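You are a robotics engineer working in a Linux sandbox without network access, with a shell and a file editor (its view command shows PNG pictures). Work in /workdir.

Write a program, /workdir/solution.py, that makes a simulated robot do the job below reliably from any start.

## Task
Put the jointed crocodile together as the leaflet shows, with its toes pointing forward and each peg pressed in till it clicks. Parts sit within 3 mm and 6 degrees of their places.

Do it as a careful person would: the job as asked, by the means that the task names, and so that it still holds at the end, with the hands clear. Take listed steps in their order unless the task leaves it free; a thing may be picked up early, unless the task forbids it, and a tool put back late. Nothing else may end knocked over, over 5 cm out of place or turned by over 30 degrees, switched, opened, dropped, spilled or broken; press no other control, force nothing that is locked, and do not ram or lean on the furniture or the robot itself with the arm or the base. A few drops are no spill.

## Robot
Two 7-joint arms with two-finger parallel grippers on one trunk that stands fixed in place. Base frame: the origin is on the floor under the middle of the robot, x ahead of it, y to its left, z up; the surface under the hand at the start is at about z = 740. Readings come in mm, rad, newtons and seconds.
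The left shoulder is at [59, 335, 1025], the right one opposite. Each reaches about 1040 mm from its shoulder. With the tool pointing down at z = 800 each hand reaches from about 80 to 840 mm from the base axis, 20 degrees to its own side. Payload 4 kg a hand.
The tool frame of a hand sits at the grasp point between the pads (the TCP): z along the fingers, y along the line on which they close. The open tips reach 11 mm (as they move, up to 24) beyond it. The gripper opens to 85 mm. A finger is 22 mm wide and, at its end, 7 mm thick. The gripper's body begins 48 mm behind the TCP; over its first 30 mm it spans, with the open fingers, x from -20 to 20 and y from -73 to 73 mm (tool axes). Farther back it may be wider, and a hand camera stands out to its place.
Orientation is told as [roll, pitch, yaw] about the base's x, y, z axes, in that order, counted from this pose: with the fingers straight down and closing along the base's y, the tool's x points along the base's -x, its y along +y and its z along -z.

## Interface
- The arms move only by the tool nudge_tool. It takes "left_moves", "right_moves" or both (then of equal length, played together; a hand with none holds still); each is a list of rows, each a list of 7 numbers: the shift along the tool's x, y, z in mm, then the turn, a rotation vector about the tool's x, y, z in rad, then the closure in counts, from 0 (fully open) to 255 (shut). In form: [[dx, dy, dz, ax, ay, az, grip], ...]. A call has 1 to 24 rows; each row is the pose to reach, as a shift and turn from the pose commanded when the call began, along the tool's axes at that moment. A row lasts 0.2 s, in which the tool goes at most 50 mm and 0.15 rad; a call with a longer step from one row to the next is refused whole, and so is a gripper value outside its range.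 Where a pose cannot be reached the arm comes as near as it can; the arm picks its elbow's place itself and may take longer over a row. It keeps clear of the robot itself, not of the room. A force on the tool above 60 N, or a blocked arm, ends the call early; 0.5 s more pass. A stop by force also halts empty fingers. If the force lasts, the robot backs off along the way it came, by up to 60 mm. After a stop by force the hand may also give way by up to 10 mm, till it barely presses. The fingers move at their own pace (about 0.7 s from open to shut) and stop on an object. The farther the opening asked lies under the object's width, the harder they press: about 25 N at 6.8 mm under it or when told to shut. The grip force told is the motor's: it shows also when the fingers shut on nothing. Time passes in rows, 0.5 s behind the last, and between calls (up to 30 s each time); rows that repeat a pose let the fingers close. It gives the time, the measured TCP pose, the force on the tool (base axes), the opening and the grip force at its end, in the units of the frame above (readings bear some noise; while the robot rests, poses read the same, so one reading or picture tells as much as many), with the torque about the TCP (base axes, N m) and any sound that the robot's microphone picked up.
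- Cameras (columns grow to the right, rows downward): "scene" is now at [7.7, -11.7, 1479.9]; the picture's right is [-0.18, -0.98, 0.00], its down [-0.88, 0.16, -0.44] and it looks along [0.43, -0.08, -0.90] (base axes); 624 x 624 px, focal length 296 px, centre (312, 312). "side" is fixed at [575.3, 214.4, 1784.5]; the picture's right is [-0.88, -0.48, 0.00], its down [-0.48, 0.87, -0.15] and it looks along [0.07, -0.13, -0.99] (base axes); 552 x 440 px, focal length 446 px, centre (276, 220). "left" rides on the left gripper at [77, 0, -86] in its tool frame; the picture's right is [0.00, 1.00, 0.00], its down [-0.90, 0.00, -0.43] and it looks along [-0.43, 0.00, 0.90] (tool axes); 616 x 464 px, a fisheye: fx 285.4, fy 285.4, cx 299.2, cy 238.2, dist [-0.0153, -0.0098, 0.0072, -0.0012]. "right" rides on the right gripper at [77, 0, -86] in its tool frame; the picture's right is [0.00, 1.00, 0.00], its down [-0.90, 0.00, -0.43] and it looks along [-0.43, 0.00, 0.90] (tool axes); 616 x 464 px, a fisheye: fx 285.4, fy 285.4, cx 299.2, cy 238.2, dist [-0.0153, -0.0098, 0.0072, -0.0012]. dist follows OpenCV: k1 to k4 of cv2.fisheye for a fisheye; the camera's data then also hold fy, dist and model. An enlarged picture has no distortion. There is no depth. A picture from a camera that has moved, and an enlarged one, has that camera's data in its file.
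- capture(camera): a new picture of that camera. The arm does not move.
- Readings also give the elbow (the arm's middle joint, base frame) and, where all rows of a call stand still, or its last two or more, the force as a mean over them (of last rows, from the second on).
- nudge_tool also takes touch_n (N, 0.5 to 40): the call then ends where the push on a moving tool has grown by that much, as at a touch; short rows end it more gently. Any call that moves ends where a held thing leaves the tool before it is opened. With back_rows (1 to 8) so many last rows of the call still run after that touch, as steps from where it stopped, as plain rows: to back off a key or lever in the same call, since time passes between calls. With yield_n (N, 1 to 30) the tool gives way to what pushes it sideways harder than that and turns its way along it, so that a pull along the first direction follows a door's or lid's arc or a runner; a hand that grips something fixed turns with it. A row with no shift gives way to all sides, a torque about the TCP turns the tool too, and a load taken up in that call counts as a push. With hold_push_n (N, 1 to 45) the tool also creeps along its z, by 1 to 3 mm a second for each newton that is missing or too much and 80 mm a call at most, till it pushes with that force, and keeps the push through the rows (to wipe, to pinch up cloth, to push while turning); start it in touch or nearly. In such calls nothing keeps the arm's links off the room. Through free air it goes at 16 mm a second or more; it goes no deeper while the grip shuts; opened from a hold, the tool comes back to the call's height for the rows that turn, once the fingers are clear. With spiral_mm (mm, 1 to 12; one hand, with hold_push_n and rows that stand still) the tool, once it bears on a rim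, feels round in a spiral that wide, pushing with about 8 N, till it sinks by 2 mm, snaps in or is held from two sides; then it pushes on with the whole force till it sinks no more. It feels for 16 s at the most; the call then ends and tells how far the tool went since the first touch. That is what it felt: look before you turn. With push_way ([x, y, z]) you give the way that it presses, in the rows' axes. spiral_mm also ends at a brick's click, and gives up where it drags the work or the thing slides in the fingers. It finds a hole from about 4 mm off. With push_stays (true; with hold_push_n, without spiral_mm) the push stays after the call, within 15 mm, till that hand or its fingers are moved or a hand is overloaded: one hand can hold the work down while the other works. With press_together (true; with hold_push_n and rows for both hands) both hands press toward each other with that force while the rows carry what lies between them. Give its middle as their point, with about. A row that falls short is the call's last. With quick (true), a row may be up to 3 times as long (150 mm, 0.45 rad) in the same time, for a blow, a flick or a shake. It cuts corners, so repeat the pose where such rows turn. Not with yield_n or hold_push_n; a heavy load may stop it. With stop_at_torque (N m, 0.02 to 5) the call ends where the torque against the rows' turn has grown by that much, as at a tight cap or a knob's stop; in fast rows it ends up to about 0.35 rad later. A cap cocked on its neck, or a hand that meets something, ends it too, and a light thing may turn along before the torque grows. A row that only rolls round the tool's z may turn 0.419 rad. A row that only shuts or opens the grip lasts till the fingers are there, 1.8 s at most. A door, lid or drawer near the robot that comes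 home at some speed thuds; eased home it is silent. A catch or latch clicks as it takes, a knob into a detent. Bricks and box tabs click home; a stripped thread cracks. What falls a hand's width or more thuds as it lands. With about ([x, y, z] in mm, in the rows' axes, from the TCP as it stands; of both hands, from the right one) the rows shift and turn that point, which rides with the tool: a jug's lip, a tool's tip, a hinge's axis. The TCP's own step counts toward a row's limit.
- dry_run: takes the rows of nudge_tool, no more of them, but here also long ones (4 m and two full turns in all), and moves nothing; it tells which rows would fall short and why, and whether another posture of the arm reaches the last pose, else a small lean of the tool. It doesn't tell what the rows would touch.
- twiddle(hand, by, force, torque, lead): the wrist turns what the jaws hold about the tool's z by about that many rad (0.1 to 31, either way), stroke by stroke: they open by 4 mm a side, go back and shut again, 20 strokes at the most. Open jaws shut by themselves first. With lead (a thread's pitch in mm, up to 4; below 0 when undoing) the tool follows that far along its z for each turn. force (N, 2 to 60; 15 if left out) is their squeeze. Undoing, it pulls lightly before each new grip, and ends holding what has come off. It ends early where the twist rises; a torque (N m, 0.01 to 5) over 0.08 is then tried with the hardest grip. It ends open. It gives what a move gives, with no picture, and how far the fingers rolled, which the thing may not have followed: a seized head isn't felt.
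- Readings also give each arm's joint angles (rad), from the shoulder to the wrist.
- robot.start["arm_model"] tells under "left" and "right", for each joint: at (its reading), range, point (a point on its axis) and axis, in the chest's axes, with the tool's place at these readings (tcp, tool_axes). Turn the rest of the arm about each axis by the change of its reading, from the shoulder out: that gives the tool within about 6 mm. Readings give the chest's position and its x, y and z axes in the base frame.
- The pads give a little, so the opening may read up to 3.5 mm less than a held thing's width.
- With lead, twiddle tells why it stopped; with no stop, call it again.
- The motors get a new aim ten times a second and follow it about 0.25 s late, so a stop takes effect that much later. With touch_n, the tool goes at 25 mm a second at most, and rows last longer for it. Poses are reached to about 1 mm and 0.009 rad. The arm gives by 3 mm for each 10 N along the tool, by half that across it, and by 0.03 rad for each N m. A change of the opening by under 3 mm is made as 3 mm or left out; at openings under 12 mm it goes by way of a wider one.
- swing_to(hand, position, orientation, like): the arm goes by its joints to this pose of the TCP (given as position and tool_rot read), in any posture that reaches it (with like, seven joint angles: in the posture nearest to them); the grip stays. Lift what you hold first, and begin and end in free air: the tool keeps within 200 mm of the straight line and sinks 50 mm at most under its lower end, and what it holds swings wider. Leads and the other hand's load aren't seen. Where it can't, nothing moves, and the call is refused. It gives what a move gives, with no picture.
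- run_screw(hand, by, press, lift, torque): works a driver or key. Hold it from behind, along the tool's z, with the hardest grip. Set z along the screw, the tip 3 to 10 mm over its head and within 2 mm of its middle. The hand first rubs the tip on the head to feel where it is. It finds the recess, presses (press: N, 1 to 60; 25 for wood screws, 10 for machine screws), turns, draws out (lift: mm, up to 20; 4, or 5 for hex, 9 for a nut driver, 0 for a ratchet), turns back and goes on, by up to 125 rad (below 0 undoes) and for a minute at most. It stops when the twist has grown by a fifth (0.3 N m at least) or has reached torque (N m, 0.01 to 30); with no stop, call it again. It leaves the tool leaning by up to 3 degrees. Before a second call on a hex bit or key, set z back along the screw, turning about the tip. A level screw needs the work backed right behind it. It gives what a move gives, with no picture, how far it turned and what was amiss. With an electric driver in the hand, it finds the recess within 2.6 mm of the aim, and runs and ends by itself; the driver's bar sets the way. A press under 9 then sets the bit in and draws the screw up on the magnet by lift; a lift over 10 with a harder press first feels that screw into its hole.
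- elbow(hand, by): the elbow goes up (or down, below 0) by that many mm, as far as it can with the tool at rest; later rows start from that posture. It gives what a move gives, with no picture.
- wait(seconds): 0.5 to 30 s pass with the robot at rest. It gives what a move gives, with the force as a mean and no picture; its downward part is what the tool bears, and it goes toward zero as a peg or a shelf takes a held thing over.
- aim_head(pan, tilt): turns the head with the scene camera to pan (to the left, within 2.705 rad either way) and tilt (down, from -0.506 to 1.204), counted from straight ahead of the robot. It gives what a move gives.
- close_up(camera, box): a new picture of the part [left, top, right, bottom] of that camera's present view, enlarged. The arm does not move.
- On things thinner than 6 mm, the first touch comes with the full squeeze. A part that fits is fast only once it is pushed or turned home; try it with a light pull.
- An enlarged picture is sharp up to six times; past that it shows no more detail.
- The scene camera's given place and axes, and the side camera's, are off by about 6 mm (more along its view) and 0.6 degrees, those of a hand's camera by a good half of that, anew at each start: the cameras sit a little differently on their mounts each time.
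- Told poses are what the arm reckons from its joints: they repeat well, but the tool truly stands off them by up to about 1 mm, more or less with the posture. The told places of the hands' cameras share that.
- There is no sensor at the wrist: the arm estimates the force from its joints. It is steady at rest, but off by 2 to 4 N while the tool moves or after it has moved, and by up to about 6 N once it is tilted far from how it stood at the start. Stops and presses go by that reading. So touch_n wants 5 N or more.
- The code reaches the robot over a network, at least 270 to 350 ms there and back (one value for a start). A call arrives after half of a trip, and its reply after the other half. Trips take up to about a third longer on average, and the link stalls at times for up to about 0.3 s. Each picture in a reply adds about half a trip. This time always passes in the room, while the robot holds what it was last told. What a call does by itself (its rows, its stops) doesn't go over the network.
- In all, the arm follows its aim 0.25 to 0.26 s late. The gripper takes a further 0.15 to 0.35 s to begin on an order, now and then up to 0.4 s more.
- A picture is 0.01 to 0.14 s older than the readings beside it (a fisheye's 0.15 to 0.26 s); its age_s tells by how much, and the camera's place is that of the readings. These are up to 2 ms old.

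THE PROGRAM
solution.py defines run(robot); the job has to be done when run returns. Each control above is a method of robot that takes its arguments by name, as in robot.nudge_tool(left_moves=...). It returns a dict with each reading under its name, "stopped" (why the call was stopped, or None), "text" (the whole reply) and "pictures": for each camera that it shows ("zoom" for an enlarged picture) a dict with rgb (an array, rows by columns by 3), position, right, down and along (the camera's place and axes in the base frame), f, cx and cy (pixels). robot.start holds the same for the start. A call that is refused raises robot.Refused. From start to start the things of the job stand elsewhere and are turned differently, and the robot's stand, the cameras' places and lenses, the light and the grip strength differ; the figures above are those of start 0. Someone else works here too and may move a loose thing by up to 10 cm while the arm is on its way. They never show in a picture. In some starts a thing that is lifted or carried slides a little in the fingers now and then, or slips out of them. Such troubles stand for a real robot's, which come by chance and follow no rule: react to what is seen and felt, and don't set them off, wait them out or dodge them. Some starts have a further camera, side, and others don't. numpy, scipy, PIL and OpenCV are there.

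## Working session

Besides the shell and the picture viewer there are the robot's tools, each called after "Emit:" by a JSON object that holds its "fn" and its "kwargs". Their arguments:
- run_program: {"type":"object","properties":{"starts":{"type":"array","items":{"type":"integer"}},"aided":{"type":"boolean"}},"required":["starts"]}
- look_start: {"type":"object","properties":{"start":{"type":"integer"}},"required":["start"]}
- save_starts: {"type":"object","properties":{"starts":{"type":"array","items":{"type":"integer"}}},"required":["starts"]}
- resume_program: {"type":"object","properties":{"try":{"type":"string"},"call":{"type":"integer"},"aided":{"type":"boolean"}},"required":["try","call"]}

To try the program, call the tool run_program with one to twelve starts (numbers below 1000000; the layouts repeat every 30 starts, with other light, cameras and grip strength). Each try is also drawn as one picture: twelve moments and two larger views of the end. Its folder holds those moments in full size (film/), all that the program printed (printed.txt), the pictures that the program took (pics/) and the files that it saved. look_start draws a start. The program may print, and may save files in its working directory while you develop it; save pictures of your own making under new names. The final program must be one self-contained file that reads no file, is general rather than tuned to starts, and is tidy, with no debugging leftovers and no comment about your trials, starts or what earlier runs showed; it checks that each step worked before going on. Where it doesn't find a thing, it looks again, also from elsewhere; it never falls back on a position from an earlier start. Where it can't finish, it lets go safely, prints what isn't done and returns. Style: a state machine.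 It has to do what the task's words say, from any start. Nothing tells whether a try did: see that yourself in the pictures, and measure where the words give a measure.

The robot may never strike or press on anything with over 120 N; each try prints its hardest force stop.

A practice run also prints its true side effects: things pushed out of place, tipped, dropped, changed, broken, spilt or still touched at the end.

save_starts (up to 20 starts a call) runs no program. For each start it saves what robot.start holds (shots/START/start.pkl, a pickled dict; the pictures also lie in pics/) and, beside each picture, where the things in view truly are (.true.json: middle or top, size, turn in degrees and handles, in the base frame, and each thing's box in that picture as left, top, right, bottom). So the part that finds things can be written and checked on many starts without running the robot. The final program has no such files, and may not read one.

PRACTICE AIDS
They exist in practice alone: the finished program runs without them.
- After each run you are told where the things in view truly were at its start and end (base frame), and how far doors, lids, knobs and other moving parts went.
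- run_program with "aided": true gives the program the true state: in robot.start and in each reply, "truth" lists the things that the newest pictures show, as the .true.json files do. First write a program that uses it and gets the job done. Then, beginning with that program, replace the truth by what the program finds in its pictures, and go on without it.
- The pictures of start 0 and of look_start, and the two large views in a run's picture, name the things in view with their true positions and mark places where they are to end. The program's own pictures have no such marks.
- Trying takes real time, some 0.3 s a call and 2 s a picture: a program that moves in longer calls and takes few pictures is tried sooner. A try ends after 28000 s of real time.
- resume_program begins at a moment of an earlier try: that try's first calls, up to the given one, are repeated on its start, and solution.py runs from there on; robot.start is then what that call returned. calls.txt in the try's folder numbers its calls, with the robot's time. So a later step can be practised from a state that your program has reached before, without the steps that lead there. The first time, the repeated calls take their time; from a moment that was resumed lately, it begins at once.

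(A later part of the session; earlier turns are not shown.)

View /workdir/view/final_ends.png

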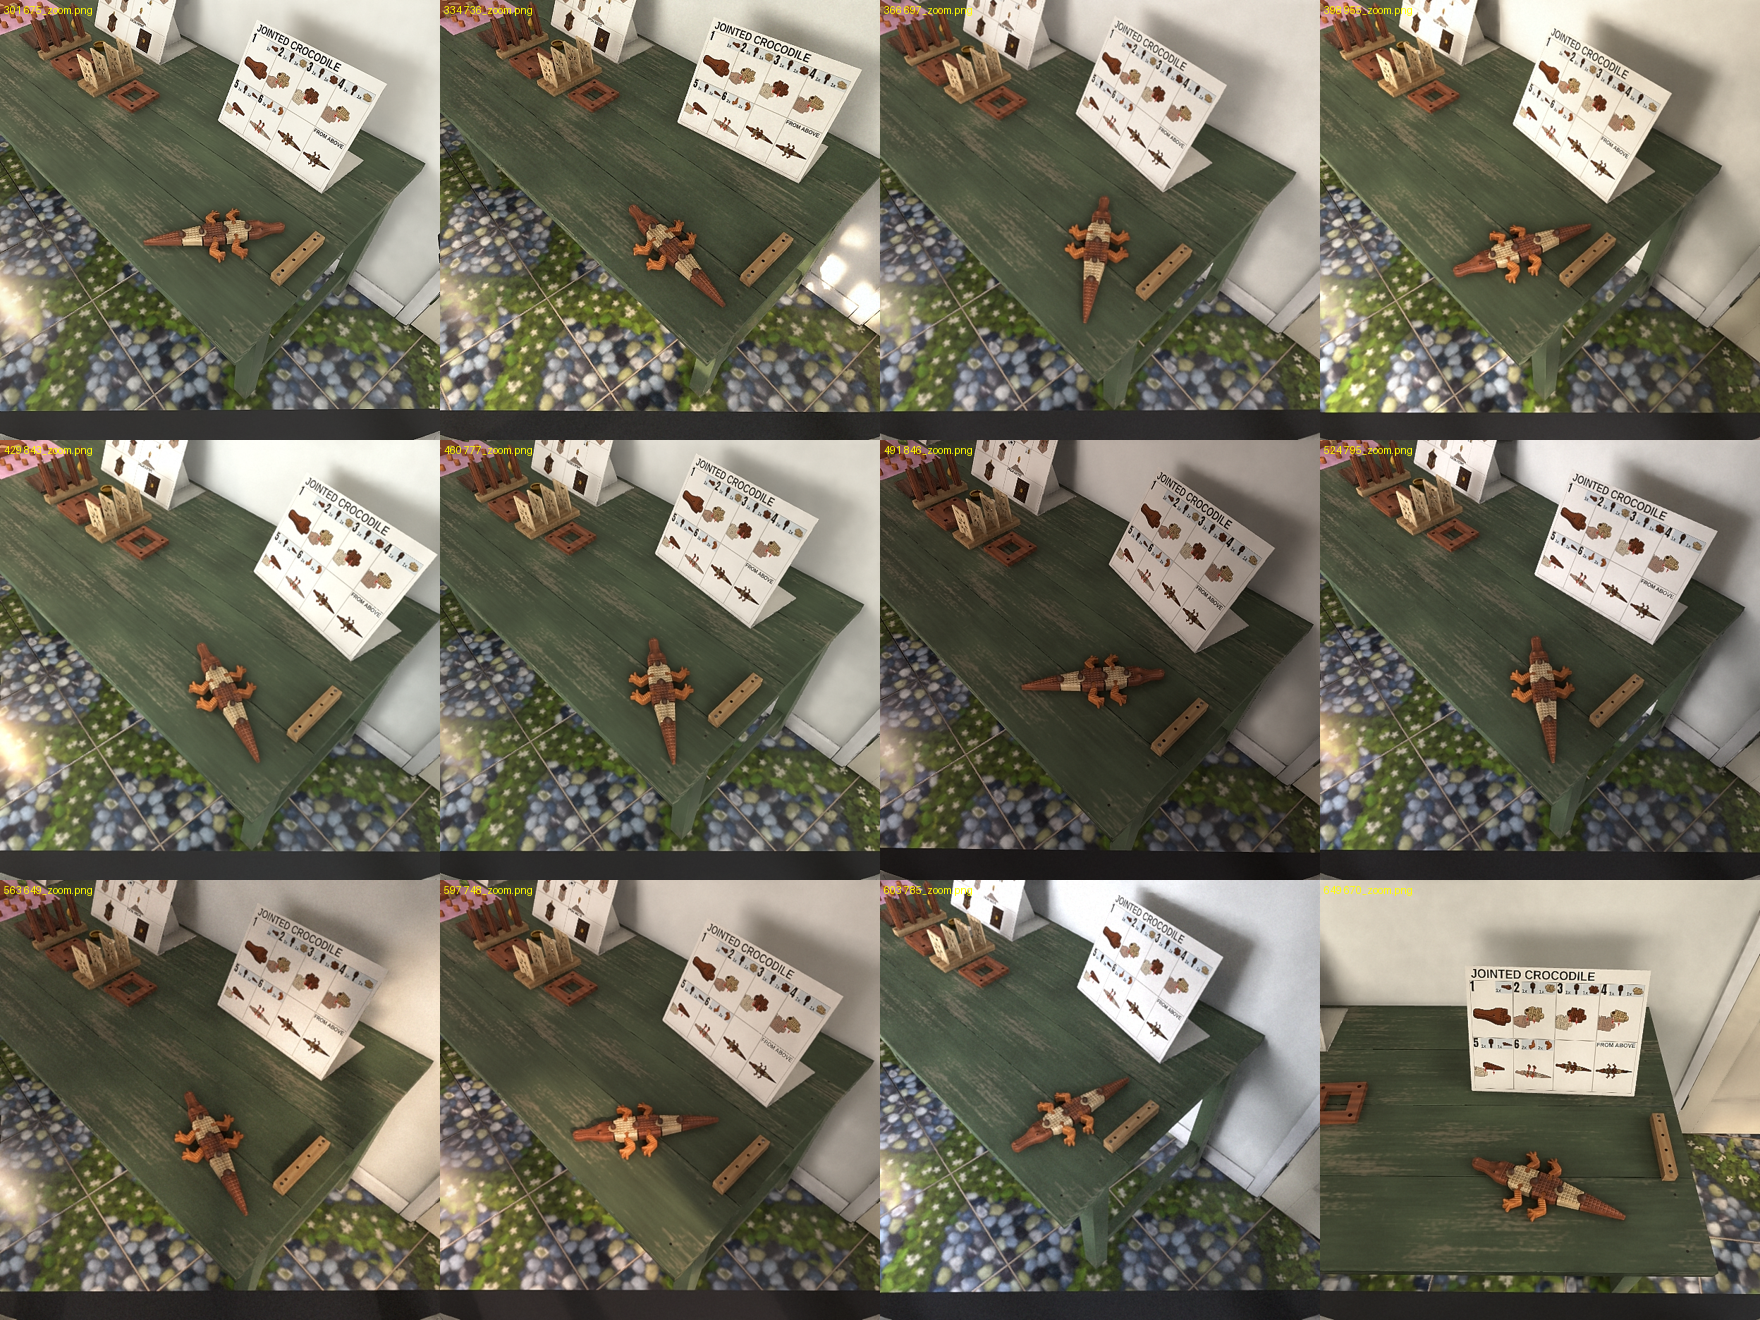

